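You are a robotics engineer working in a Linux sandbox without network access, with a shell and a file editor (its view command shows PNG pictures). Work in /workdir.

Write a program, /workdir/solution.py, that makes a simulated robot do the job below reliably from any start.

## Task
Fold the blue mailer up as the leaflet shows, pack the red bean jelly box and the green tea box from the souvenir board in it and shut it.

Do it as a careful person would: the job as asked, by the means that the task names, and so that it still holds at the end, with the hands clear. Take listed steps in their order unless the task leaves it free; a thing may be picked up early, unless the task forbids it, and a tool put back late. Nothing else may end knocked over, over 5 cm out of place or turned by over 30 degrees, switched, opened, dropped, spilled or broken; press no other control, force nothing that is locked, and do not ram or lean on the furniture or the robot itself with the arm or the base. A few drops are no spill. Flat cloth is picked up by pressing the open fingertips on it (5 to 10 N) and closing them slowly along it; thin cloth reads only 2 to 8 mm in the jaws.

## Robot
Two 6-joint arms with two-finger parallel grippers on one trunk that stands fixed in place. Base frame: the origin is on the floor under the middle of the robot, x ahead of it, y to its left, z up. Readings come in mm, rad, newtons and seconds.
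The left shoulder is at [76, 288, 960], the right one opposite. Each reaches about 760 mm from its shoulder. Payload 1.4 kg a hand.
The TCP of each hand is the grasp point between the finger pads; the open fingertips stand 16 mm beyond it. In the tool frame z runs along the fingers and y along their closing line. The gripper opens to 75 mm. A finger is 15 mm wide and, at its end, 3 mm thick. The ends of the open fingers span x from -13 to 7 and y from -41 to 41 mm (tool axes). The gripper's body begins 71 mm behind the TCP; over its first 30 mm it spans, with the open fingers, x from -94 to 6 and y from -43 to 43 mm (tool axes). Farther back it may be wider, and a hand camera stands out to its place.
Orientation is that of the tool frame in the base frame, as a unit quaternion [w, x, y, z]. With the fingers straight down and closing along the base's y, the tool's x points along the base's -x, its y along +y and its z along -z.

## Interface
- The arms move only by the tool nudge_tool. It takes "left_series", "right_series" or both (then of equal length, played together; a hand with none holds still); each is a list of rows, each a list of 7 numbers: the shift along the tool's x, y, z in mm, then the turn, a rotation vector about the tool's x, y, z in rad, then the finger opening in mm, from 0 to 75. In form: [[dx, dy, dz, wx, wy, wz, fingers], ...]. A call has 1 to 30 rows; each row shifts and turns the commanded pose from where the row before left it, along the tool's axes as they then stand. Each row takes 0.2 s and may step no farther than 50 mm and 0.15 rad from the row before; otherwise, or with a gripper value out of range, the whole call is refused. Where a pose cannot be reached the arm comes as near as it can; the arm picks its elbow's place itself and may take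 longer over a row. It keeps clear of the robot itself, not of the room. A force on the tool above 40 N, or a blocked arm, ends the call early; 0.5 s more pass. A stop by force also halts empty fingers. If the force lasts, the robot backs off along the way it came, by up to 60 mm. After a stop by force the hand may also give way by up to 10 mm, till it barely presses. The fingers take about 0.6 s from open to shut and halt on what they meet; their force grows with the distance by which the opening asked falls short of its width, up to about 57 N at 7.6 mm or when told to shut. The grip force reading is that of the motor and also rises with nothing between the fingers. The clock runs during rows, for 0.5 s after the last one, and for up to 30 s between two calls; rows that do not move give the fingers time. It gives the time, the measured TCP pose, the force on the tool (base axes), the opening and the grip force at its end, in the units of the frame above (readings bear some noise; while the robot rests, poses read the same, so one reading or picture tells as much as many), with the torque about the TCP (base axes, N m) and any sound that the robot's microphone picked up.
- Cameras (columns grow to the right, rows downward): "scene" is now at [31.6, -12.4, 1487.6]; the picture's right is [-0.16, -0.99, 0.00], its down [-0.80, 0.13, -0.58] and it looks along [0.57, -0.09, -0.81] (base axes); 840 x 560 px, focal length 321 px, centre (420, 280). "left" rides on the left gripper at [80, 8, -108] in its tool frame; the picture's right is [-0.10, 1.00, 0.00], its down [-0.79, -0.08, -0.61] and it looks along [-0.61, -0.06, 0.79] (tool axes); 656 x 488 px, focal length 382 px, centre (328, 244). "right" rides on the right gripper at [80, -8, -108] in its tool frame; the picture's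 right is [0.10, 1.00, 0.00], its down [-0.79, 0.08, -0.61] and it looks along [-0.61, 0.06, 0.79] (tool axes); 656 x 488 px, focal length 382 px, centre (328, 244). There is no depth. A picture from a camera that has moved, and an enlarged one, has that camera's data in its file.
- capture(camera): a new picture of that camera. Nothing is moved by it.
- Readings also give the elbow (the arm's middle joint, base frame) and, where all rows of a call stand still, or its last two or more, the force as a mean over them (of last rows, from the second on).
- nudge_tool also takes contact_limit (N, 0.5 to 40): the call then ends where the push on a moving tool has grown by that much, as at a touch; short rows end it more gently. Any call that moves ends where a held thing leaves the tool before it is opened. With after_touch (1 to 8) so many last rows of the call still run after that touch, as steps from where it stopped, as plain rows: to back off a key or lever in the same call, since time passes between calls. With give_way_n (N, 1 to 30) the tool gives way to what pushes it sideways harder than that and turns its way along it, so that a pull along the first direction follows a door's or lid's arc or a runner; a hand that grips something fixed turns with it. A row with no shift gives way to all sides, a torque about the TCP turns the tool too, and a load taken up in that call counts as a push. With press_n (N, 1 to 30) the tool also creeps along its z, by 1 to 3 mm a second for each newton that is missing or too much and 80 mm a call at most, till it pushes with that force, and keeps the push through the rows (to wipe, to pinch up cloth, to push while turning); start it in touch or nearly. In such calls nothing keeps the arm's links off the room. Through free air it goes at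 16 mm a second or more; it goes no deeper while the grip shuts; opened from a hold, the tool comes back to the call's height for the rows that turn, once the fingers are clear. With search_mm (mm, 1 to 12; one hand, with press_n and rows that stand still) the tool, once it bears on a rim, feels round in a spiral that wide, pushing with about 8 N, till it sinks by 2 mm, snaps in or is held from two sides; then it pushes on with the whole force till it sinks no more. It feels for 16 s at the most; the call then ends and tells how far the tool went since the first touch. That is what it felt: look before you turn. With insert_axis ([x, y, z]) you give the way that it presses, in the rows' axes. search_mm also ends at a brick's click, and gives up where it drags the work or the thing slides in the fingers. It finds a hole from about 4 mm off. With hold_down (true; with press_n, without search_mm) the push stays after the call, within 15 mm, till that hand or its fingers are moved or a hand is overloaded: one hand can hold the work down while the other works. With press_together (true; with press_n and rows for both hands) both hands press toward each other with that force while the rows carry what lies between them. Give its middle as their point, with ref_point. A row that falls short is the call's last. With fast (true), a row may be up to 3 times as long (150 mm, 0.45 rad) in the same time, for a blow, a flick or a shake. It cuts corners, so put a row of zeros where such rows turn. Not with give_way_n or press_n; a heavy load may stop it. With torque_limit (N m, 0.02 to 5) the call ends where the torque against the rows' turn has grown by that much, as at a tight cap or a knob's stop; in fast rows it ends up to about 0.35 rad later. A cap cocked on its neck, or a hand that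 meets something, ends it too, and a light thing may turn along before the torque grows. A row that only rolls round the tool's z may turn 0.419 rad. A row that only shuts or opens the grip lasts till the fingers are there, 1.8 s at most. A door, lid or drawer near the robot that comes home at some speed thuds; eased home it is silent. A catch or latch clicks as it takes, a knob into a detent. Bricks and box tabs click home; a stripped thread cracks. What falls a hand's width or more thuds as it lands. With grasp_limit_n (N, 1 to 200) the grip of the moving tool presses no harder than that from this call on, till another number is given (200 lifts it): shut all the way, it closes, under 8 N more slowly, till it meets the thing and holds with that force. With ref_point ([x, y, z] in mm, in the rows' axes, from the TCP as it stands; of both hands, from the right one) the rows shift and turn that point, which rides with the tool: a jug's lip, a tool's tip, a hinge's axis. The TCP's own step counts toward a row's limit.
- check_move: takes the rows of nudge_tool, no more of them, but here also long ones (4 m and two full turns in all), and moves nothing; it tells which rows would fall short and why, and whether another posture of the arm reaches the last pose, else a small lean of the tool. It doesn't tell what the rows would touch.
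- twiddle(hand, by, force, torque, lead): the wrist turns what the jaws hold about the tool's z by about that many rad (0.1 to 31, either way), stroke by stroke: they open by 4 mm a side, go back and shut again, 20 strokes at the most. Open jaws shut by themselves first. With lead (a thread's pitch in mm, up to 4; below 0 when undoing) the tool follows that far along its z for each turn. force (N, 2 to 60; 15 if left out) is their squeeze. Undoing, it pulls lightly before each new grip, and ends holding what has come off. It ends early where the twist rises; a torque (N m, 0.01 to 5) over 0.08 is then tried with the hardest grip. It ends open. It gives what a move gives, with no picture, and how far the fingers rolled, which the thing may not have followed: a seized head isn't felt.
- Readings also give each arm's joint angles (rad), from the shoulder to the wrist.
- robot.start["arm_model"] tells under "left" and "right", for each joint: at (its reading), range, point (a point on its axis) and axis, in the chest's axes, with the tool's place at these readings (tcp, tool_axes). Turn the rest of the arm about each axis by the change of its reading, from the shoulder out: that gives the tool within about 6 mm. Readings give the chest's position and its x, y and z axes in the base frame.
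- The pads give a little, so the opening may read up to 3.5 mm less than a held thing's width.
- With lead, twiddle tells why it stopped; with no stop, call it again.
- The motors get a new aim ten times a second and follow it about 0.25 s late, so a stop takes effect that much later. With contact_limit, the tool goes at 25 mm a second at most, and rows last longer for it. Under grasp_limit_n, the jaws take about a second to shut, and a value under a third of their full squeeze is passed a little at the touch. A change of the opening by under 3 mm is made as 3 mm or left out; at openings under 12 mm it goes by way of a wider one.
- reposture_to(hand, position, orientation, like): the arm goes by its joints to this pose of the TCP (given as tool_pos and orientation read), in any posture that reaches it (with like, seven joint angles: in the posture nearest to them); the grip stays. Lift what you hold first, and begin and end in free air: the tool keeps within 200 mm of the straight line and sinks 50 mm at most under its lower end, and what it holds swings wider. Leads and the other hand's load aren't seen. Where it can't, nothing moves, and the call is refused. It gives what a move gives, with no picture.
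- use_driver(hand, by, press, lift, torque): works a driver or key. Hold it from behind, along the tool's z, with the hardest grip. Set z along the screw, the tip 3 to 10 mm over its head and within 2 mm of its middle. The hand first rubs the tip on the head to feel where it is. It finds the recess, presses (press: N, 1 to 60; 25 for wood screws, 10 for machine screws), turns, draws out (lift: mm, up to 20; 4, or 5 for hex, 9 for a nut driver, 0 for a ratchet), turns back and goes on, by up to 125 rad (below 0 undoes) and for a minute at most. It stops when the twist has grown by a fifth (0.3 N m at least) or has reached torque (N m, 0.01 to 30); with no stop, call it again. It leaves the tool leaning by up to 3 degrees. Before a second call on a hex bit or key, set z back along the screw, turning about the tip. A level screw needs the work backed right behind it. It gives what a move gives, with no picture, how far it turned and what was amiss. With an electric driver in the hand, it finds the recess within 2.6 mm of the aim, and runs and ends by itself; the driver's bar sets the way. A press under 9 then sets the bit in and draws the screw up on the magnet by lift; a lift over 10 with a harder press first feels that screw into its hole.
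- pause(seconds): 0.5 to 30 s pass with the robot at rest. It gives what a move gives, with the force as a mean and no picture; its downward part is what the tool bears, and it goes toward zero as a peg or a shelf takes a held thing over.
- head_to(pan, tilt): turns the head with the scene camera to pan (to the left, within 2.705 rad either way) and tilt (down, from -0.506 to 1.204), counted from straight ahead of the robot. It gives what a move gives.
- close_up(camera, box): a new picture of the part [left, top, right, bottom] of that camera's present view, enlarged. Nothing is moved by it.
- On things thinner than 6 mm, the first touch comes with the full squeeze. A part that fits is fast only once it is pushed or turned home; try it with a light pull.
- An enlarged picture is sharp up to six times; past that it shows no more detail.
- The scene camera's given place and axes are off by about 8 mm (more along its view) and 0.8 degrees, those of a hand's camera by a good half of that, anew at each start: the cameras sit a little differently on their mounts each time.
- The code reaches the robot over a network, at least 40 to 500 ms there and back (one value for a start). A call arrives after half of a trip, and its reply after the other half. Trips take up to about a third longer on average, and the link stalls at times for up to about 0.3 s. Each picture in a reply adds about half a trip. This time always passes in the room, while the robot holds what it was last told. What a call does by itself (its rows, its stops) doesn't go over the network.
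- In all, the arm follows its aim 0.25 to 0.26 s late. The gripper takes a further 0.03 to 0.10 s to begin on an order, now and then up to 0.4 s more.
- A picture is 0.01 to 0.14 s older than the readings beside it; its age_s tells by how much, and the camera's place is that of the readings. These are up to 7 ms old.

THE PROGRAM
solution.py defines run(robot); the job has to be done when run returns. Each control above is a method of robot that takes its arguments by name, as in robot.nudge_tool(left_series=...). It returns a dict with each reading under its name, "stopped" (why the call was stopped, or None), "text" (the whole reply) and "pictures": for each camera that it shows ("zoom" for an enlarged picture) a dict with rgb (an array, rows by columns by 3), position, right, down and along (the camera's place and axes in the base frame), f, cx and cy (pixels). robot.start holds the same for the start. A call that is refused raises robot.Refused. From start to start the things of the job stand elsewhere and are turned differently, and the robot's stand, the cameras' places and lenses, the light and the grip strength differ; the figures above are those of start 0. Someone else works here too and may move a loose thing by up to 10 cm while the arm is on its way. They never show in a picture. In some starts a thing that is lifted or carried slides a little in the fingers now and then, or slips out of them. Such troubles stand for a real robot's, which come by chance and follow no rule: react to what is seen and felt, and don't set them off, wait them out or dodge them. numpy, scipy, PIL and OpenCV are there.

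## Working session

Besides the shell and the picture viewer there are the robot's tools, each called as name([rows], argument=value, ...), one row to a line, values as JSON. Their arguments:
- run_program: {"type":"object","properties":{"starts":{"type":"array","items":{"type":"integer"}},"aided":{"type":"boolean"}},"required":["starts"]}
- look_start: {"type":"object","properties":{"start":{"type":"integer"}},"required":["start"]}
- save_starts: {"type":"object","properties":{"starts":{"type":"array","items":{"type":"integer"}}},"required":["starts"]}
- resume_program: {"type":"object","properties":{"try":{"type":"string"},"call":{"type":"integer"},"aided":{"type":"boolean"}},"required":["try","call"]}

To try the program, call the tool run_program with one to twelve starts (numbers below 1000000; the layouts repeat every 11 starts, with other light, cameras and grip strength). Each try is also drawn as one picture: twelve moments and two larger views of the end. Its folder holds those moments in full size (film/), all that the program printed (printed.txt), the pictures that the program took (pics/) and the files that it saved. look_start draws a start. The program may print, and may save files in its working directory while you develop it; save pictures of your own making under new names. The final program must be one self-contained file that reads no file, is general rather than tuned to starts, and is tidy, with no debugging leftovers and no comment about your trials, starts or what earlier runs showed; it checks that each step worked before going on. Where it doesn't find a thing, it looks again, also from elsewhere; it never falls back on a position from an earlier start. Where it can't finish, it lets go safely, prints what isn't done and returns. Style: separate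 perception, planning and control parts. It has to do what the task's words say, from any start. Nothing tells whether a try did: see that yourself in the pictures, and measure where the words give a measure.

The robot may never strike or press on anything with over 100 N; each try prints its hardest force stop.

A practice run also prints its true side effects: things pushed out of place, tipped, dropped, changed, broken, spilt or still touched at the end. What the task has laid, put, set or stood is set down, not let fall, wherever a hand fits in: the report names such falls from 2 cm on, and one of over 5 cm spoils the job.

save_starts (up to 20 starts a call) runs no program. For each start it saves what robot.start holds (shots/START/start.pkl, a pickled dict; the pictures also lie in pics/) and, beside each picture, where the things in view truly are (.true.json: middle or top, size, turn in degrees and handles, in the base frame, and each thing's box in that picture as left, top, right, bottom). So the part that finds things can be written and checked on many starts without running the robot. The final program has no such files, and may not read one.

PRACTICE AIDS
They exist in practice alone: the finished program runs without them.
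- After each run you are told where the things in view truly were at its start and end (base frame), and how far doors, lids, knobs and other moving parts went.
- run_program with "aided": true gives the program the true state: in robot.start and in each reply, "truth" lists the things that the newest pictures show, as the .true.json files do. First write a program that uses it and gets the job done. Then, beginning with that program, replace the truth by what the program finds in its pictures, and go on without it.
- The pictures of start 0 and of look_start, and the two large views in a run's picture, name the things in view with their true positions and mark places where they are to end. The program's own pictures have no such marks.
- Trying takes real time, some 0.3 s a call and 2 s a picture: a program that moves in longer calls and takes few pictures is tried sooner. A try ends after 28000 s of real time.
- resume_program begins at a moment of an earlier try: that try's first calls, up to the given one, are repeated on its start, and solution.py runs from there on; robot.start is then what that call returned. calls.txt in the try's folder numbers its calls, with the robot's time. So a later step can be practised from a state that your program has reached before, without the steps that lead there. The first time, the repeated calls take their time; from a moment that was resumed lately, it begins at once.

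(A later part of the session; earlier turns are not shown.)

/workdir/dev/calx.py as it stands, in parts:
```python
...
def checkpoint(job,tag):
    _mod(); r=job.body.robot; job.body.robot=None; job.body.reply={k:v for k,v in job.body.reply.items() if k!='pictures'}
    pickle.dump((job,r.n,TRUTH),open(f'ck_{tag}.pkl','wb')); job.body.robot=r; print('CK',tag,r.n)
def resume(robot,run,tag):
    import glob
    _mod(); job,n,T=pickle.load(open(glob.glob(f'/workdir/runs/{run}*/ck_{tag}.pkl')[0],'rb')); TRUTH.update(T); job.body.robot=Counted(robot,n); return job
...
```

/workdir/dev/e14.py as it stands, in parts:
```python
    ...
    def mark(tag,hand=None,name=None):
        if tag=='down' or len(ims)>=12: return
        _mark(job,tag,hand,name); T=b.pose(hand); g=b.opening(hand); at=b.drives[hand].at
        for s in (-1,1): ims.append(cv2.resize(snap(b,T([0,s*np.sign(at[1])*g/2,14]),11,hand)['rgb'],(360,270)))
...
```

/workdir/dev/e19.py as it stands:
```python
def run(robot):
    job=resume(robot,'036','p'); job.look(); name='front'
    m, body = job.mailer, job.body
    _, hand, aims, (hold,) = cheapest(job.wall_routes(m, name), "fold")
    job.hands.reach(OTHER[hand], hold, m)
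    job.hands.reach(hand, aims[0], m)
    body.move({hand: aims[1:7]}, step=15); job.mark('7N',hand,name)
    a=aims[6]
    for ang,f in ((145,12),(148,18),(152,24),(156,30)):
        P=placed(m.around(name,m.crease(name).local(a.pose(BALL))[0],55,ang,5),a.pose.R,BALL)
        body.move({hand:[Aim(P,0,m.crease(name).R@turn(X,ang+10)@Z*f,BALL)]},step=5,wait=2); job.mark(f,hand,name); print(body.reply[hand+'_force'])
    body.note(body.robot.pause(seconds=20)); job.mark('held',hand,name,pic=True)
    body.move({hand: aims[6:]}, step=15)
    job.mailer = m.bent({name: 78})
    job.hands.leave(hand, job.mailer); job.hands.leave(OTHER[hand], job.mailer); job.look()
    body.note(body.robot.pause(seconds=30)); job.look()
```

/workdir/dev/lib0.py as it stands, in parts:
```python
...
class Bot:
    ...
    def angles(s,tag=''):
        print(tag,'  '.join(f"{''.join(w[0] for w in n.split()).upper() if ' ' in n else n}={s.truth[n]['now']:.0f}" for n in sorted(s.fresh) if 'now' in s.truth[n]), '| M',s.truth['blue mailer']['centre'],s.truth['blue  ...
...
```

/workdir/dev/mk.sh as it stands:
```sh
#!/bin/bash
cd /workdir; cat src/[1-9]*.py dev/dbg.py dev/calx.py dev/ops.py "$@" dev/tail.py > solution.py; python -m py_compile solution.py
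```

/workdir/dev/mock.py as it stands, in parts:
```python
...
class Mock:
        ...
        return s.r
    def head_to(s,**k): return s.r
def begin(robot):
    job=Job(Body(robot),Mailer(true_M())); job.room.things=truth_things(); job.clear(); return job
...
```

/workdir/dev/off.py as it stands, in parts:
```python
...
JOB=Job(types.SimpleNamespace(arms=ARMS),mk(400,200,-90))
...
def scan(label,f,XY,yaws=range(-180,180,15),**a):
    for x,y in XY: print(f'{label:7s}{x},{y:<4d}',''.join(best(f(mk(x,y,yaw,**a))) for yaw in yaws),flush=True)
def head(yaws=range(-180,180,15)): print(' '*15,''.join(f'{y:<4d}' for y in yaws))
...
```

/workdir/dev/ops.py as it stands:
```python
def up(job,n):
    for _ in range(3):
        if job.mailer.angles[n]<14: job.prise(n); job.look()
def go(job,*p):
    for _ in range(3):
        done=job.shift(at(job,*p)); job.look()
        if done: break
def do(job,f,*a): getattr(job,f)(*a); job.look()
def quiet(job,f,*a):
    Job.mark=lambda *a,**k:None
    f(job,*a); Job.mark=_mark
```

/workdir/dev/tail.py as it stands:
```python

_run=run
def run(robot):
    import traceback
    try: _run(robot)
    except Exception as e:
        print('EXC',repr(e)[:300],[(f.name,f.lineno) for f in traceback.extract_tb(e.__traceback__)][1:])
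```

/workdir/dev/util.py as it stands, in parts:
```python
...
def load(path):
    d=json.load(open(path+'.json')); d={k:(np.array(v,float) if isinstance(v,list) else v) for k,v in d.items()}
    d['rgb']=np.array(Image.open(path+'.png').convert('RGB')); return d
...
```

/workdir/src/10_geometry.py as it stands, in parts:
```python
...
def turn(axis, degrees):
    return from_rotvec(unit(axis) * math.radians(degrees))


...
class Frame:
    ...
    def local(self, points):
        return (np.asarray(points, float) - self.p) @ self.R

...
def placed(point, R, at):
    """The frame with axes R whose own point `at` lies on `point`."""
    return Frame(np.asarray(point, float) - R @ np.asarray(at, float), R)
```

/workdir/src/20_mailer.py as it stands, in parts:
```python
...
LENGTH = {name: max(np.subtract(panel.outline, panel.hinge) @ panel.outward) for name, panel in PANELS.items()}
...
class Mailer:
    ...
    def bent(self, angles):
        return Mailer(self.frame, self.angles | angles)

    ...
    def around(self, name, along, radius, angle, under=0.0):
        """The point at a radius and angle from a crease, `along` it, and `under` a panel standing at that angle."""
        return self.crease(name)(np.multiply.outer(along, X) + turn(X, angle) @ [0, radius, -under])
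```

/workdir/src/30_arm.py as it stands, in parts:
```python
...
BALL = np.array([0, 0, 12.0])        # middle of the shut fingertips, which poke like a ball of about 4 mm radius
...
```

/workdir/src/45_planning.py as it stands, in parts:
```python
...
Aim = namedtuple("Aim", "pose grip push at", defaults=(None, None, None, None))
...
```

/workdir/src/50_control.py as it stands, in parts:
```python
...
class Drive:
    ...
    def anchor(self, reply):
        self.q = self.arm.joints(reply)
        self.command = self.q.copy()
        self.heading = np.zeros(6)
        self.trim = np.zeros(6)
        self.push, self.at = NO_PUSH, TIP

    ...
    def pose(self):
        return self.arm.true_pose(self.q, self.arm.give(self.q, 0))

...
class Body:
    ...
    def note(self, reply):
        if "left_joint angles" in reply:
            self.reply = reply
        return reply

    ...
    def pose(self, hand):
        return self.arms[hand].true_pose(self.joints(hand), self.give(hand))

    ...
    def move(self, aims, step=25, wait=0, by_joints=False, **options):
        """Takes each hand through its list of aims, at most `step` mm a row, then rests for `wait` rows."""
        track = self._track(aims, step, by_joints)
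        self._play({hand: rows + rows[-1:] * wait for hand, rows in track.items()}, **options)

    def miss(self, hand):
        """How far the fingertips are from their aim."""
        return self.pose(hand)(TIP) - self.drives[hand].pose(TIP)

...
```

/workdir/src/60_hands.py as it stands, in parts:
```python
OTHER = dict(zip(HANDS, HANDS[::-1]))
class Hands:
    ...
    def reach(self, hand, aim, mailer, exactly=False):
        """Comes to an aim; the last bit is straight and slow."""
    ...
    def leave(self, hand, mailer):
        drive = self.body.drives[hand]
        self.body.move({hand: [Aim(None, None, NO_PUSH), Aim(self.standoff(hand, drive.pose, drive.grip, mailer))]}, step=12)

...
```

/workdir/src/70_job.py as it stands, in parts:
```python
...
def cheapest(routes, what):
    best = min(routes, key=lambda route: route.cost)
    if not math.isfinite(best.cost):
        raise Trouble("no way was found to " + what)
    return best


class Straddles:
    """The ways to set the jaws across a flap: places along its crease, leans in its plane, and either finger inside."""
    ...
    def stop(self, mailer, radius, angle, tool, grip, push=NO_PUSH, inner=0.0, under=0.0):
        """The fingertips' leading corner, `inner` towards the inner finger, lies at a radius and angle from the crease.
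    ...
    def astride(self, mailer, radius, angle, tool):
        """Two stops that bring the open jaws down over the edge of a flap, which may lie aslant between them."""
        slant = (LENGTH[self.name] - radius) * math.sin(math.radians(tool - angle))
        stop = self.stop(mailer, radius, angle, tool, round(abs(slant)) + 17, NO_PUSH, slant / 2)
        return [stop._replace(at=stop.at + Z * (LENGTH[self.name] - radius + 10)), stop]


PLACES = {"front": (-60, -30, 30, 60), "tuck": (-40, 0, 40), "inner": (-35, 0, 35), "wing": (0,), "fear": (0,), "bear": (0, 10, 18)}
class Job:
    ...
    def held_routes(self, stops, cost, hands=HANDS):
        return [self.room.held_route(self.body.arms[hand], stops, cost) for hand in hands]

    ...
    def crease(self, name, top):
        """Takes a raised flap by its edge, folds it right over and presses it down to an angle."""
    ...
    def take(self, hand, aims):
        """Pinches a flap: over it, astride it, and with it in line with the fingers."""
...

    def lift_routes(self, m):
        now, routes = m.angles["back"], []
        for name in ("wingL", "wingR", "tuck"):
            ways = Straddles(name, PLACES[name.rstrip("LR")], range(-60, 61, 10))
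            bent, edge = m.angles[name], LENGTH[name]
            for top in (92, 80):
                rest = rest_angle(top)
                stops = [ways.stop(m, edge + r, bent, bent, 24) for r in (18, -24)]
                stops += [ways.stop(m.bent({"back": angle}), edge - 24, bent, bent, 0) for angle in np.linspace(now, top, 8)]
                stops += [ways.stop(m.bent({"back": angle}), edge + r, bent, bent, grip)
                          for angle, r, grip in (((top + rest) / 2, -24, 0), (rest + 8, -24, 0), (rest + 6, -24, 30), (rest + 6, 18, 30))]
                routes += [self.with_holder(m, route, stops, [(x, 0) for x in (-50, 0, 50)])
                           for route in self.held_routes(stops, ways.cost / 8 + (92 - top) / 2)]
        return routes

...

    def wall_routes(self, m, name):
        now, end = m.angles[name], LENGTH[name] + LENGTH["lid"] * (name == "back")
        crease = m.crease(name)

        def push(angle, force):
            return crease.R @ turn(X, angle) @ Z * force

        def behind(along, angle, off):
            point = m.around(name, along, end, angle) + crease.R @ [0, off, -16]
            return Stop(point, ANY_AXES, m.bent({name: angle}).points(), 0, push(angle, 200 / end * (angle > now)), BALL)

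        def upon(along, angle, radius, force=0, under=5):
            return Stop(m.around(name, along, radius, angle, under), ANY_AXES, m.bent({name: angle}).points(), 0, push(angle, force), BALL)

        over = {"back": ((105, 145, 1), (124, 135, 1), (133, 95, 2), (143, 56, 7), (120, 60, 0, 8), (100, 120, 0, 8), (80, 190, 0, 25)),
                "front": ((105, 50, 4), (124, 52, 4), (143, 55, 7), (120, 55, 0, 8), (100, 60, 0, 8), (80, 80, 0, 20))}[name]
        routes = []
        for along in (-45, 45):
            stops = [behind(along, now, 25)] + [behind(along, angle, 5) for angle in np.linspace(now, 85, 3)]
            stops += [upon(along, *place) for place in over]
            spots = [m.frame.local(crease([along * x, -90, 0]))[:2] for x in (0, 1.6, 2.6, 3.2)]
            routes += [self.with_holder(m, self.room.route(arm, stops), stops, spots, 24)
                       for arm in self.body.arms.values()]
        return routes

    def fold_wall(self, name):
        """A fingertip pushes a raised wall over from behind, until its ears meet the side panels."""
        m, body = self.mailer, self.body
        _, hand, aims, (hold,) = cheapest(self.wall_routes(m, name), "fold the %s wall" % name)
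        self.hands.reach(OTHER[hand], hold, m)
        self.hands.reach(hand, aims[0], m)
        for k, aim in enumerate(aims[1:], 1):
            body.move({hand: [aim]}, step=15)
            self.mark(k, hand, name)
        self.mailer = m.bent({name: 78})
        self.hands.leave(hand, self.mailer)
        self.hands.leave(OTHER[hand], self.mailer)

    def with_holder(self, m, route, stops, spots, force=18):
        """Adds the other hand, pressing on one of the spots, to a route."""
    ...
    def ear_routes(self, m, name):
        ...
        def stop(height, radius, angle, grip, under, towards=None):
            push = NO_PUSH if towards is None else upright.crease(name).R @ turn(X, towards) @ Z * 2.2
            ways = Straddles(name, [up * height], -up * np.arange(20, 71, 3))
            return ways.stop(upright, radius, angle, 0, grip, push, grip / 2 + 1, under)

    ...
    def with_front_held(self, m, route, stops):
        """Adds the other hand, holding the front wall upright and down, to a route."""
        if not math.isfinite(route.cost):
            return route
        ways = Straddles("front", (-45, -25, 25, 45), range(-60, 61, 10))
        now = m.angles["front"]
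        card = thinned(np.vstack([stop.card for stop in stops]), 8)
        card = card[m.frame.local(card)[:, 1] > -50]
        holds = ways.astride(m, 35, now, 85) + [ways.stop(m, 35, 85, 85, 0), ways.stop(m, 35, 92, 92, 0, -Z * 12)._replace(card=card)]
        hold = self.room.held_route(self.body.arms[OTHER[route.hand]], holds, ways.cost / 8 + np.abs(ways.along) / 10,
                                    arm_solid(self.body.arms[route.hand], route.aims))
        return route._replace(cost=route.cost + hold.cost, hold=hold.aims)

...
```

resume_program(try="036_start10", call=103, aided=true)

```text
start 10: the program ran to its end; ended at 251 s after 3 calls; force stops 0; side effects: parcel is still touched; picture: runs/044_start10/film.png
truly, at the start (base frame, mm): blue mailer middle [426.0, 267.0, 747.0], turned -61.0 degrees; red bean jelly box middle [577.0, -98.0, 762.0], turned 8.0 degrees; blue mailer inside top [430.0, 269.0, 748.0], turned -61.0 degrees; green tea box middle [564.0, -5.0, 761.0], turned 8.0 degrees; blue mailer front wall middle [349.0, 224.0, 747.0], turned to 0.0 degrees (shut 90.0, open 0.0); blue mailer left front ear middle [294.0, 325.0, 747.0], turned to -0.0 degrees (shut 90.0, open 0.0); blue mailer left outer wall middle [365.0, 377.0, 747.0], turned to -0.0 degrees (shut 90.0, open 0.0); blue mailer right front ear middle [406.0, 124.0, 747.0], turned to -0.0 degrees (shut 90.0, open 0.0); blue mailer left wall top middle [347.0, 409.0, 747.0], turned to 0.0 degrees (shut 90.0, open 0.0); blue mailer left inner wall middle [330.0, 439.0, 747.0], turned to 0.0 degrees (shut 90.0, open 0.0); blue mailer right outer wall middle [488.0, 157.0, 747.0], turned to -0.0 degrees (shut 90.0, open 0.0); blue mailer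 back wall middle [504.0, 311.0, 747.0], turned to -0.0 degrees (shut 90.0, open 0.0); blue mailer left back ear middle [447.0, 411.0, 747.0], turned to 0.0 degrees (shut 90.0, open 0.0); blue mailer right wall top middle [505.0, 126.0, 747.0], turned to 0.0 degrees (shut 90.0, open 0.0); blue mailer right back ear middle [559.0, 210.0, 747.0], turned to 0.0 degrees (shut 90.0, open 0.0); blue mailer right inner wall middle [523.0, 95.0, 747.0], turned to 0.0 degrees (shut 90.0, open 0.0)
truly, at the end (base frame, mm): blue mailer middle [416.0, 299.0, 747.0], turned -94.0 degrees; red bean jelly box middle [577.0, -98.0, 762.0], turned 8.0 degrees; blue mailer inside top [420.0, 299.0, 748.0], turned -94.0 degrees; green tea box middle [564.0, -5.0, 761.0], turned 8.0 degrees; blue mailer back wall middle [505.0, 292.0, 747.0], turned to 0.0 degrees (shut 90.0, open 0.0); blue mailer front wall middle [334.0, 305.0, 766.0], turned to 35.7 degrees (shut 90.0, open 0.0); blue mailer right back ear middle [495.0, 178.0, 747.0], turned to 0.1 degrees (shut 90.0, open 0.0); blue mailer left back ear middle [512.0, 407.0, 747.0], turned to 0.2 degrees (shut 90.0, open 0.0); blue mailer right outer wall middle [407.0, 173.0, 747.0], turned to 0.0 degrees (shut 90.0, open 0.0); blue mailer left outer wall middle [425.0, 424.0, 747.0], turned to 0.0 degrees (shut 90.0, open 0.0); blue mailer lid middle [592.0, 286.0, 747.0], turned to -0.0 degrees (shut 90.0, open 0.0); blue mailer right front ear middle [326.0, 190.0, 765.0], turned to -0.0 degrees (shut 90.0, open 0.0); blue mailer left front ear middle [343.0, 419.0, 765.0], turned to -0.0 degrees (shut 90.0, open 0.0); blue mailer right wall top middle [404.0, 137.0, 747.0], turned to 0.5 degrees (shut 90.0, open 0.0);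 blue mailer left wall top middle [428.0, 460.0, 747.0], turned to 0.5 degrees (shut 90.0, open 0.0); blue mailer right lid wing middle [585.0, 182.0, 757.0], turned to 23.8 degrees (shut 90.0, open 0.0)
truly, parts that move: blue mailer front wall turns from 90 (shut) to 0 (open) degrees: 0 at the start, 0 to 79.2 on the way, 35.7 at the end; blue mailer left front ear turns from 90 (shut) to 0 (open) degrees: -0 at the start, -0 to -0 on the way, -0 at the end; blue mailer left outer wall turns from 90 (shut) to 0 (open) degrees: -0 at the start, -0.1 to 0.6 on the way, 0 at the end; blue mailer right front ear turns from 90 (shut) to 0 (open) degrees: -0 at the start, -0 to -0 on the way, -0 at the end; blue mailer left wall top turns from 90 (shut) to 0 (open) degrees: 0 at the start, -0.5 to 0.5 on the way, 0.5 at the end; blue mailer left inner wall turns from 90 (shut) to 0 (open) degrees: 0 at the start, -0.1 to 16.9 on the way, 16.9 at the end; blue mailer right outer wall turns from 90 (shut) to 0 (open) degrees: -0 at the start, -0.1 to 0.1 on the way, 0 at the end; blue mailer back wall turns from 90 (shut) to 0 (open) degrees: -0 at the start, -0.1 to 1.8 on the way, 0 at the end
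LOOK  front=36 innerL=17 wingL=22 x=416 y=299 yaw=-94
EXC Trouble('the right arm has no free way') [('run', 1397), ('reach', 901), ('travel', 891), ('way', 721)]
```

```bash
cd /workdir; sed -i "s/resume(robot,'036','p')/resume(robot,'042','c')/" dev/e19.py; dev/mk.sh dev/e19.py; python dev/mock.py dev/e19.py 10
```

```text
start 10 [fold: l-0] [2.3, 1.2, 1.1]
[2.3, 1.2, 1.1]
[2.3, 1.2, 1.1]
[2.3, 1.2, 1.1]
EXC AttributeError("'Mock' object has no attribute 'pause'") [('run', 12)]
10 calls 24s cpu 2
```

resume_program(try="042_start10", call=262, aided=true)

```text
start 10: the program ran to its end; ended at 721 s after 28 calls; force stops 0; side effects: none; picture: runs/045_start10/film.png
truly, at the start (base frame, mm): blue mailer middle [426.0, 267.0, 747.0], turned -61.0 degrees; red bean jelly box middle [577.0, -98.0, 762.0], turned 8.0 degrees; blue mailer inside top [430.0, 269.0, 748.0], turned -61.0 degrees; green tea box middle [564.0, -5.0, 761.0], turned 8.0 degrees; blue mailer front wall middle [349.0, 224.0, 747.0], turned to 0.0 degrees (shut 90.0, open 0.0); blue mailer left front ear middle [294.0, 325.0, 747.0], turned to -0.0 degrees (shut 90.0, open 0.0); blue mailer left outer wall middle [365.0, 377.0, 747.0], turned to -0.0 degrees (shut 90.0, open 0.0); blue mailer right front ear middle [406.0, 124.0, 747.0], turned to -0.0 degrees (shut 90.0, open 0.0); blue mailer left wall top middle [347.0, 409.0, 747.0], turned to 0.0 degrees (shut 90.0, open 0.0); blue mailer left inner wall middle [330.0, 439.0, 747.0], turned to 0.0 degrees (shut 90.0, open 0.0); blue mailer right outer wall middle [488.0, 157.0, 747.0], turned to -0.0 degrees (shut 90.0, open 0.0); blue mailer back wall middle [504.0, 311.0, 747.0], turned to -0.0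 degrees (shut 90.0, open 0.0); blue mailer left back ear middle [447.0, 411.0, 747.0], turned to 0.0 degrees (shut 90.0, open 0.0); blue mailer right wall top middle [505.0, 126.0, 747.0], turned to 0.0 degrees (shut 90.0, open 0.0); blue mailer right back ear middle [559.0, 210.0, 747.0], turned to 0.0 degrees (shut 90.0, open 0.0); blue mailer right inner wall middle [523.0, 95.0, 747.0], turned to 0.0 degrees (shut 90.0, open 0.0)
truly, at the end (base frame, mm): blue mailer middle [403.0, 175.0, 747.0], turned -88.0 degrees; red bean jelly box middle [577.0, -98.0, 762.0], turned 8.0 degrees; blue mailer inside top [407.0, 175.0, 748.0], turned -88.0 degrees; green tea box middle [564.0, -5.0, 761.0], turned 8.0 degrees; blue mailer left inner wall middle [396.0, 370.0, 756.0], turned to 16.8 degrees (shut 90.0, open 0.0); blue mailer left front ear middle [329.0, 280.0, 780.0], turned to -44.6 degrees (shut 90.0, open 0.0); blue mailer left wall top middle [397.0, 337.0, 747.0], turned to 0.4 degrees (shut 90.0, open 0.0); blue mailer left lid wing middle [469.0, 257.0, 868.0], turned to 95.3 degrees (shut 90.0, open 0.0); blue mailer left outer wall middle [398.0, 301.0, 747.0], turned to 0.0 degrees (shut 90.0, open 0.0); blue mailer left back ear middle [465.0, 292.0, 776.0], turned to -0.8 degrees (shut 90.0, open 0.0); blue mailer tuck flap middle [482.0, 178.0, 920.0], turned to 94.0 degrees (shut 90.0, open 0.0); blue mailer front wall middle [350.0, 173.0, 779.0], turned to 97.4 degrees (shut 90.0, open 0.0); blue mailer lid middle [495.0, 178.0, 861.0], turned to 1.4 degrees (shut 90.0, open 0.0); blue mailer back wall middle [469.0, 177.0, 778.0], turned to 72.0 degrees (shut 90.0, open 0.0); blue mailer right lid wing middle [475.0, 98.0, 868.0], turned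 to 95.4 degrees (shut 90.0, open 0.0)
truly, parts that move: blue mailer front wall turns from 90 (shut) to 0 (open) degrees: 0 at the start, 0 to 162.4 on the way, 97.4 at the end; blue mailer left front ear turns from 90 (shut) to 0 (open) degrees: -0 at the start, -77.7 to -0 on the way, -44.6 at the end; blue mailer left outer wall turns from 90 (shut) to 0 (open) degrees: -0 at the start, -0 to 0.3 on the way, 0 at the end; blue mailer right front ear turns from 90 (shut) to 0 (open) degrees: -0 at the start, -77.7 to -0 on the way, -44.6 at the end; blue mailer left wall top turns from 90 (shut) to 0 (open) degrees: 0 at the start, 0 to 0.5 on the way, 0.4 at the end; blue mailer left inner wall turns from 90 (shut) to 0 (open) degrees: 0 at the start, 0 to 16.8 on the way, 16.8 at the end; blue mailer right outer wall turns from 90 (shut) to 0 (open) degrees: -0 at the start, -0.1 to 0.1 on the way, -0 at the end; blue mailer back wall turns from 90 (shut) to 0 (open) degrees: -0 at the start, -0 to 139.4 on the way, 72 at the end
LOOK  back=72 front=71 innerL=17 tuck=94 wingL=95 wingR=95 x=402 y=175 yaw=-88
7N [[ 45.5 -23.1  34.5] g0/43] fearL=-4 fearR=-4 front=138 innerR=19
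12 [[ 45.8 -21.9  32.2] g0/43] fearL=-9 fearR=-9 front=141
[-6.9, 0.5, 10.0]
18 [[ 45.2 -20.3  28.3] g0/43] fearL=-17 fearR=-17 front=145
[-7.8, -0.3, 14.9]
24 [[ 45.4 -17.9  25.6] g0/43] fearL=-27 fearR=-27 front=149
[-7.2, -0.5, 19.7]
30 [[ 45.5 -17.1  21.7] g0/43] fearL=-42 fearR=-42 front=153
[-6.8, -2.4, 25.6]
held [[ 45.7 -13.6  14.8] g0/43] fearL=-78 fearR=-78 front=162
LOOK  back=72 fearL=-45 front=97 innerL=17 tuck=94 wingL=95 wingR=95 x=403 y=175 yaw=-88
LOOK  back=72 fearL=-45 front=97 innerL=17 tuck=94 wingL=95 wingR=95 x=403 y=175 yaw=-88
```

```bash
cd /workdir; cat > dev/e19.py <<'EOF'
def over(job,name,ang,f,hold_s):
    m, body = job.mailer, job.body
    _, hand, aims, (hold,) = cheapest(job.wall_routes(m, name), "fold")
    job.hands.reach(OTHER[hand], hold, m)
    job.hands.reach(hand, aims[0], m)
    k=6 if name=='front' else 7
    body.move({hand: aims[1:k+1]}, step=15)
    a=aims[k]
    P=placed(m.around(name,m.crease(name).local(a.pose(BALL))[0],55,ang,5),a.pose.R,BALL)
    body.move({hand:[Aim(P,0,m.crease(name).R@turn(X,ang+10)@Z*f,BALL)]},step=5,wait=2); job.mark(f,hand,name)
    while hold_s>0:
        body.note(body.robot.pause(seconds=min(30,hold_s))); job.mark('held',hand,name); hold_s-=30
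    body.move({hand: aims[k:]}, step=15)
    job.mailer = m.bent({name: 78})
    job.hands.leave(hand, job.mailer); job.hands.leave(OTHER[hand], job.mailer); job.look()
def run(robot):
    import time
    job=resume(robot,'042','c'); t=time.time()
    over(job,'front',143,8,10); print(time.time()-t)
    over(job,'front',143,8,60); print(time.time()-t)
    over(job,'back',143,8,30)
    over(job,'back',148,16,10)
EOF
dev/mk.sh dev/e19.py
```

```text
(no output)
```

resume_program(try="042_start10", call=262, aided=true)

```text
start 10: the program ran to its end; ended at 900 s after 64 calls; force stops 0; side effects: none; picture: runs/046_start10/film.png
truly, at the start (base frame, mm): blue mailer middle [426.0, 267.0, 747.0], turned -61.0 degrees; red bean jelly box middle [577.0, -98.0, 762.0], turned 8.0 degrees; blue mailer inside top [430.0, 269.0, 748.0], turned -61.0 degrees; green tea box middle [564.0, -5.0, 761.0], turned 8.0 degrees; blue mailer front wall middle [349.0, 224.0, 747.0], turned to 0.0 degrees (shut 90.0, open 0.0); blue mailer left front ear middle [294.0, 325.0, 747.0], turned to -0.0 degrees (shut 90.0, open 0.0); blue mailer left outer wall middle [365.0, 377.0, 747.0], turned to -0.0 degrees (shut 90.0, open 0.0); blue mailer right front ear middle [406.0, 124.0, 747.0], turned to -0.0 degrees (shut 90.0, open 0.0); blue mailer left wall top middle [347.0, 409.0, 747.0], turned to 0.0 degrees (shut 90.0, open 0.0); blue mailer left inner wall middle [330.0, 439.0, 747.0], turned to 0.0 degrees (shut 90.0, open 0.0); blue mailer right outer wall middle [488.0, 157.0, 747.0], turned to -0.0 degrees (shut 90.0, open 0.0); blue mailer back wall middle [504.0, 311.0, 747.0], turned to -0.0 degrees (shut 90.0, open 0.0); blue mailer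 left back ear middle [447.0, 411.0, 747.0], turned to 0.0 degrees (shut 90.0, open 0.0); blue mailer right wall top middle [505.0, 126.0, 747.0], turned to 0.0 degrees (shut 90.0, open 0.0); blue mailer right back ear middle [559.0, 210.0, 747.0], turned to 0.0 degrees (shut 90.0, open 0.0); blue mailer right inner wall middle [523.0, 95.0, 747.0], turned to 0.0 degrees (shut 90.0, open 0.0)
truly, at the end (base frame, mm): blue mailer middle [402.0, 175.0, 747.0], turned -88.0 degrees; red bean jelly box middle [577.0, -98.0, 762.0], turned 8.0 degrees; blue mailer inside top [406.0, 175.0, 748.0], turned -88.0 degrees; green tea box middle [564.0, -5.0, 761.0], turned 8.0 degrees; blue mailer left inner wall middle [396.0, 371.0, 756.0], turned to 16.8 degrees (shut 90.0, open 0.0); blue mailer left front ear middle [329.0, 288.0, 775.0], turned to -0.8 degrees (shut 90.0, open 0.0); blue mailer left lid wing middle [440.0, 256.0, 868.0], turned to 95.3 degrees (shut 90.0, open 0.0); blue mailer left wall top middle [397.0, 337.0, 747.0], turned to 0.4 degrees (shut 90.0, open 0.0); blue mailer left outer wall middle [398.0, 301.0, 747.0], turned to -0.0 degrees (shut 90.0, open 0.0); blue mailer left back ear middle [459.0, 292.0, 778.0], turned to -5.1 degrees (shut 90.0, open 0.0); blue mailer tuck flap middle [441.0, 176.0, 921.0], turned to 94.0 degrees (shut 90.0, open 0.0); blue mailer front wall middle [333.0, 173.0, 776.0], turned to 66.5 degrees (shut 90.0, open 0.0); blue mailer lid middle [466.0, 177.0, 867.0], turned to 0.5 degrees (shut 90.0, open 0.0); blue mailer back wall middle [461.0, 177.0, 779.0], turned to 86.0 degrees (shut 90.0, open 0.0); blue mailer right lid wing middle [445.0, 97.0, 868.0], turned to 95.4 degrees (shut 90.0, open 0.0)
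truly, parts that move: blue mailer front wall turns from 90 (shut) to 0 (open) degrees: 0 at the start, 0 to 139.3 on the way, 66.5 at the end; blue mailer left front ear turns from 90 (shut) to 0 (open) degrees: -0 at the start, -6.7 to -0 on the way, -0.8 at the end; blue mailer left outer wall turns from 90 (shut) to 0 (open) degrees: -0 at the start, -0 to -0 on the way, -0 at the end; blue mailer right front ear turns from 90 (shut) to 0 (open) degrees: -0 at the start, -6.7 to -0 on the way, -0.8 at the end; blue mailer left wall top turns from 90 (shut) to 0 (open) degrees: 0 at the start, 0 to 0.4 on the way, 0.4 at the end; blue mailer left inner wall turns from 90 (shut) to 0 (open) degrees: 0 at the start, 0 to 16.8 on the way, 16.8 at the end; blue mailer right outer wall turns from 90 (shut) to 0 (open) degrees: -0 at the start, -0.1 to -0 on the way, -0 at the end; blue mailer back wall turns from 90 (shut) to 0 (open) degrees: -0 at the start, -0 to 143.6 on the way, 86 at the end
8 [[ 46.7 -22.9  34.1] g0/43] back=72 fearL=-5 fearR=-5 front=139 innerR=19 tuck=94 wingR=95 x=403 y=175 yaw=-88
held [[ 46.7 -22.9  34.1] g0/43] 
LOOK  back=72 front=82 innerL=17 tuck=94 wingL=95 wingR=95 x=402 y=175 yaw=-88
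69.13424015045166
8 [[ 47.4 -22.   34.1] g0/43] front=139
held [[ 47.4 -22.1  34. ] g0/43] fearL=-7 fearR=-7
held [[ 47.1 -21.9  34.1] g0/43] 
LOOK  back=72 front=83 innerL=17 tuck=94 wingL=95 wingR=95 x=403 y=175 yaw=-88
213.89351844787598
8 [[48.9 22.  33.3] g0/43] back=138 bearL=-4 bearR=-4 fearR=-1 front=61
held [[48.9 22.  33.3] g0/43] 
LOOK  back=80 front=66 innerL=17 tuck=94 wingL=95 wingR=95 x=402 y=175 yaw=-88
16 [[50.  19.1 26.5] g0/43] back=141 bearL=-10 bearR=-10 front=57 lid=-4
held [[50.5 18.6 25.3] g0/43] back=144 bearL=-16 bearR=-16 front=52
LOOK  back=86 bearL=-5 front=66 innerL=17 tuck=94 wingL=95 wingR=95 x=402 y=175 yaw=-88
```

```bash
cd /workdir
python - <<'EOF'
import re
s=open('/workdir/src/70_job.py').read()
a=s.index('    def lift_routes'); b=s.index('    def wall_routes')
s=s[:a]+'''    def lift_routes(self, m, back=100, lid=-58):
        routes = []
        for name in ("wingL", "wingR", "tuck"):
            ways = Straddles(name, PLACES[name.rstrip("LR")], range(-70, 71, 10))
            now, r = m.angles[name], LENGTH[name] - 24
            for bent in sorted({max(now, a) for a in (42, 60)}) if now > 14 else []:
                start, top = np.array([m.angles["back"], m.angles["lid"]]), np.array([back, lid])
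                rest = np.array([max(start[0], 0.6 * back), 0.6 * lid])
                shapes = [m.bent({"back": b, "lid": l}) for b, l in [*np.linspace(start, top, 7), (top + rest) / 2, rest]]
                stops = ways.astride(m, r, now, bent) + [ways.stop(shape, r, bent, bent, 0) for shape in shapes]
                stops += ways.astride(shapes[-1], r, max(now, 0.6 * bent), bent)[::-1]
                routes += [self.with_holder(m, route, stops, [(x, -20) for x in (-60, 0, 60, -115, 115)])
                           for route in self.held_routes(stops, ways.cost / 8 + (bent - now) / 10)]
        return routes

    def lift_lid(self, back=100, lid=-58):
        """Lifts the back wall off the table by one of the lid's flaps, and bends the lid backwards."""
        m, body = self.mailer, self.body
        _, hand, aims, (hold,) = cheapest(self.lift_routes(m, back, lid), "lift the lid")
        self.hands.reach(OTHER[hand], hold, m)
        self.take(hand, aims)
        self.mark("pinch", hand, "back")
        body.move({hand: aims[3:6]}, step=20)
        self.mark("half", hand, "back")
        body.move({hand: aims[6:9]}, step=20, wait=2)
        self.mark("turned", hand, "back")
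        body.pause(8)
        body.move({hand: aims[9:11]}, step=20, wait=2)
        body.move({hand: aims[11:]}, step=12)
        self.mailer = m.bent({"back": max(m.angles["back"], 0.6 * back), "lid": 0.6 * lid})
        self.hands.leave(hand, self.mailer)
        self.hands.leave(OTHER[hand], self.mailer)

'''+s[b:]
s=s.replace('(143, 56, 7), (120, 60, 0, 8), (100, 120, 0, 8), (80, 190, 0, 25))','(148, 56, 17), (120, 60, 0, 8), (100, 120, 0, 8), (80, 190, 0, 25))').replace('(143, 55, 7)','(148, 55, 17)')
s=s.replace('''            self.mark(k, hand, name)
        self.mailer = m.bent({name: 78})''','''            if np.linalg.norm(aim.push) > 10:
                body.pause(8)
                self.mark(k, hand, name)
        self.mailer = m.bent({name: 86})''')
open('/workdir/src/70_job.py','w').write(s)
s=open('/workdir/src/50_control.py').read()
s=s.replace('''    def miss(self''','''    def pause(self, seconds):
        self.note(self.robot.pause(seconds=seconds))

    def miss(self''')
open('/workdir/src/50_control.py','w').write(s)
s=open('/workdir/dev/mock.py').read()
s=s.replace("    def head_to(s,**k): return s.r","    def head_to(s,**k): return s.r\n    def pause(s,seconds): s.t+=seconds; return s.r")
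open('/workdir/dev/mock.py','w').write(s)
EOF
cat > tmp/t.py <<'EOF'
exec(open('/workdir/dev/off.py').read())
Ys=range(-135,-44,15); head(Ys)
scan('liftL',lambda m:JOB.lift_routes(m),[(400,170),(400,260)],Ys,wingL=22,front=30)
scan('liftR',lambda m:JOB.lift_routes(m),[(400,170),(400,260)],Ys,wingR=22,front=30)
scan('tilt',lambda m:JOB.lift_routes(m,92),[(400,170)],Ys,**W,back=86,front=66)
for n in ('bearL','bearR'):
  scan(n,lambda m:JOB.ear_routes(m,n),[(400,170)],Ys,**W,back=86,front=86,lid=-33,innerL=17,innerR=17)
EOF
python tmp/t.py
```

```text
                -135-120-105-90 -75 -60 -45 
liftL  400,170   .  l4  l2  l2  l2  l2  l2  
liftL  400,260   .  l5  l4  l2  l2  l2  l2  
liftR  400,170  r2  r2  r2  r2  r4   .   .  
liftR  400,260  r2  r2  r2  r2   .   .   .  
tilt   400,170  l1  l2  r4  l-0 l-0 l-0 l0  
bearL  400,170   .   .  l2  l1  l1  l1  l7  
bearR  400,170  r7  r7  r7  r7  r11  .   .  
```

```bash
cd /workdir; cat >> dev/calx.py <<'EOF'
def resume_end(robot,run,ck,tag,n):
    import glob
    job=resume(robot,ck,tag); job.body.robot.n=n; D,r=pickle.load(open(glob.glob(f'/workdir/runs/{run}*/log.pkl')[0],'rb'))[-1]; job.body.reply=r
    for h,d in job.body.drives.items(): d.anchor(r); d.q,d.command=D[h][:2]
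    return job
EOF
cat > dev/e20.py <<'EOF'
def run(robot):
    job=resume_end(robot,'046','042','c',326); job.look()
    do(job,'lift_lid',92); do(job,'fold_wall','front'); checkpoint(job,'c')
    for n in ('bearL','bearR','fearL','fearR'): quiet(job,do,'fold_ear',n)
    checkpoint(job,'d'); do(job,'roll_side',-1); checkpoint(job,'e')
EOF
sed -i 's/ways.stop(m, 35, 92, 92, 0, -Z \* 12)/ways.stop(m, 35, 88, 88, 0, -Z * 12)/' src/70_job.py; dev/mk.sh dev/e20.py; tail -2 runs/046*/calls.txt | cut -c1-100
```

```text
325 898.8 s nudge_tool
326 899.3 s capture
```

resume_program(try="046_start10", call=326, aided=true)

```text
start 10: the program ran to its end; ended at 1266 s after 176 calls; force stops 1, the hardest at 49 N; side effects: parcel front is still touched; parcel left side is still touched; parcel left inner is still touched; picture: runs/047_start10/film.png
truly, at the start (base frame, mm): blue mailer middle [426.0, 267.0, 747.0], turned -61.0 degrees; red bean jelly box middle [577.0, -98.0, 762.0], turned 8.0 degrees; blue mailer inside top [430.0, 269.0, 748.0], turned -61.0 degrees; green tea box middle [564.0, -5.0, 761.0], turned 8.0 degrees; blue mailer front wall middle [349.0, 224.0, 747.0], turned to 0.0 degrees (shut 90.0, open 0.0); blue mailer left front ear middle [294.0, 325.0, 747.0], turned to -0.0 degrees (shut 90.0, open 0.0); blue mailer left outer wall middle [365.0, 377.0, 747.0], turned to -0.0 degrees (shut 90.0, open 0.0); blue mailer right front ear middle [406.0, 124.0, 747.0], turned to -0.0 degrees (shut 90.0, open 0.0); blue mailer left wall top middle [347.0, 409.0, 747.0], turned to 0.0 degrees (shut 90.0, open 0.0); blue mailer left inner wall middle [330.0, 439.0, 747.0], turned to 0.0 degrees (shut 90.0, open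 0.0); blue mailer right outer wall middle [488.0, 157.0, 747.0], turned to -0.0 degrees (shut 90.0, open 0.0); blue mailer back wall middle [504.0, 311.0, 747.0], turned to -0.0 degrees (shut 90.0, open 0.0); blue mailer left back ear middle [447.0, 411.0, 747.0], turned to 0.0 degrees (shut 90.0, open 0.0); blue mailer right wall top middle [505.0, 126.0, 747.0], turned to 0.0 degrees (shut 90.0, open 0.0); blue mailer right back ear middle [559.0, 210.0, 747.0], turned to 0.0 degrees (shut 90.0, open 0.0); blue mailer right inner wall middle [523.0, 95.0, 747.0], turned to 0.0 degrees (shut 90.0, open 0.0)
truly, at the end (base frame, mm): blue mailer middle [405.0, 179.0, 747.0], turned -87.0 degrees; red bean jelly box middle [577.0, -98.0, 762.0], turned 8.0 degrees; blue mailer inside top [409.0, 180.0, 748.0], turned -87.0 degrees; green tea box middle [564.0, -5.0, 761.0], turned 8.0 degrees; blue mailer left inner wall middle [402.0, 243.0, 804.0], turned to 110.3 degrees (shut 90.0, open 0.0); blue mailer left wall top middle [400.0, 272.0, 815.0], turned to 7.2 degrees (shut 90.0, open 0.0); blue mailer left front ear middle [368.0, 265.0, 779.0], turned to 96.2 degrees (shut 90.0, open 0.0); blue mailer front wall middle [347.0, 177.0, 779.0], turned to 87.5 degrees (shut 90.0, open 0.0); blue mailer left outer wall middle [400.0, 273.0, 780.0], turned to 90.1 degrees (shut 90.0, open 0.0); blue mailer right front ear middle [376.0, 89.0, 779.0], turned to 92.3 degrees (shut 90.0, open 0.0); blue mailer right back ear middle [444.0, 92.0, 781.0], turned to 92.9 degrees (shut 90.0, open 0.0); blue mailer left lid wing middle [465.0, 261.0, 872.0], turned to 96.4 degrees (shut 90.0, open 0.0); blue mailer back wall middle [465.0, 182.0, 779.0], turned to 83.8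 degrees (shut 90.0, open 0.0); blue mailer right outer wall middle [410.0, 53.0, 747.0], turned to 0.4 degrees (shut 90.0, open 0.0); blue mailer lid middle [490.0, 183.0, 862.0], turned to -17.6 degrees (shut 90.0, open 0.0); blue mailer right wall top middle [412.0, 18.0, 747.0], turned to 0.5 degrees (shut 90.0, open 0.0)
truly, parts that move: blue mailer front wall turns from 90 (shut) to 0 (open) degrees: 0 at the start, 0 to 158.1 on the way, 87.5 at the end; blue mailer left front ear turns from 90 (shut) to 0 (open) degrees: -0 at the start, -61.3 to 172 on the way, 96.2 at the end; blue mailer left outer wall turns from 90 (shut) to 0 (open) degrees: -0 at the start, -0.7 to 91.6 on the way, 90.1 at the end; blue mailer right front ear turns from 90 (shut) to 0 (open) degrees: -0 at the start, -61.3 to 172 on the way, 92.3 at the end; blue mailer left wall top turns from 90 (shut) to 0 (open) degrees: 0 at the start, -5.3 to 15 on the way, 7.2 at the end; blue mailer left inner wall turns from 90 (shut) to 0 (open) degrees: 0 at the start, 0 to 116.4 on the way, 110.3 at the end; blue mailer right outer wall turns from 90 (shut) to 0 (open) degrees: -0 at the start, -0.1 to 0.5 on the way, 0.4 at the end; blue mailer back wall turns from 90 (shut) to 0 (open) degrees: -0 at the start, -0 to 143.6 on the way, 83.8 at the end
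LOOK  back=86 bearL=-5 front=66 innerL=17 tuck=94 wingL=95 wingR=95 x=402 y=175 yaw=-88
pinch [[ 78.2  34.1 131.4] g2/56] bearR=-5 innerR=19
half [[ 77.1  66.6 136.3] g2/56] back=82 lid=-21 y=177
turned [[ 75.7 104.2 127.4] g2/56] back=74 lid=-37
LOOK  back=76 bearL=-5 front=67 innerL=17 lid=-20 tuck=94 wingL=95 wingR=95 x=401 y=179 yaw=-87
6 [[-36.2 -10.6  21. ] g0/43] fearL=-61 fearR=-61 front=158
LOOK  back=76 bearL=-5 fearL=-32 front=93 innerL=17 lid=-20 tuck=94 wingL=95 wingR=95 x=402 y=179 yaw=-87
CK c 372
LOOK  back=82 bearL=92 fearL=-32 front=93 innerL=13 lid=-18 tuck=94 wingL=95 wingR=95 x=401 y=179 yaw=-87
LOOK  back=80 bearL=92 fearL=-32 front=93 innerL=13 lid=-18 tuck=94 wingL=95 wingR=95 x=401 y=178 yaw=-87
LOOK  back=80 bearL=92 fearL=95 front=91 innerL=13 lid=-18 tuck=94 wingL=95 wingR=95 x=401 y=178 yaw=-88
LOOK  back=80 bearL=92 fearL=95 front=88 innerL=13 lid=-18 tuck=94 wingL=95 wingR=95 x=402 y=178 yaw=-87
CK d 463
1 [[-218.5  -18.7    2.9] g0/37] bearR=93 fearR=92 innerL=15 x=404
2 [[-211.7  -17.9   31.2] g0/38] innerL=23 outerL=6 topL=3
3 [[-197.3  -19.3   66.7] g0/38] innerL=29 outerL=17 topL=7
4 [[-170.7  -18.8   95.9] g0/38] innerL=32 outerL=34
5 [[-132.8  -17.6  119. ] g0/37] outerL=54 topL=9
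6 [[-89.9 -18.3 125.6] g0/38] outerL=75
7 [[-68.3 -17.7  98.3] g40/0] back=78 innerL=48 outerL=90 topL=14
8 [[-72.  -17.5  76.9] g66/0] innerL=78 outerL=87 topL=15
9 [[-68.8 -16.7  53.2] g58/1] back=86 bearL=134 fearL=106 innerL=98 outerL=91 topL=12
10 [[-70.6 -17.7  48.7] g49/49] bearL=126 fearL=128 innerL=116 topL=-5
EXC Trouble('a move ended early: stopped in row 2 (left hand): the force on the tool passed its limit at 49 N (the readings are from after the stop); the commanded pose is now the measured one') [('run', 1407), ('do', 1399), ('roll_side', 1290), ('follow', 873), ('move', 850), ('_play', 844)]
```

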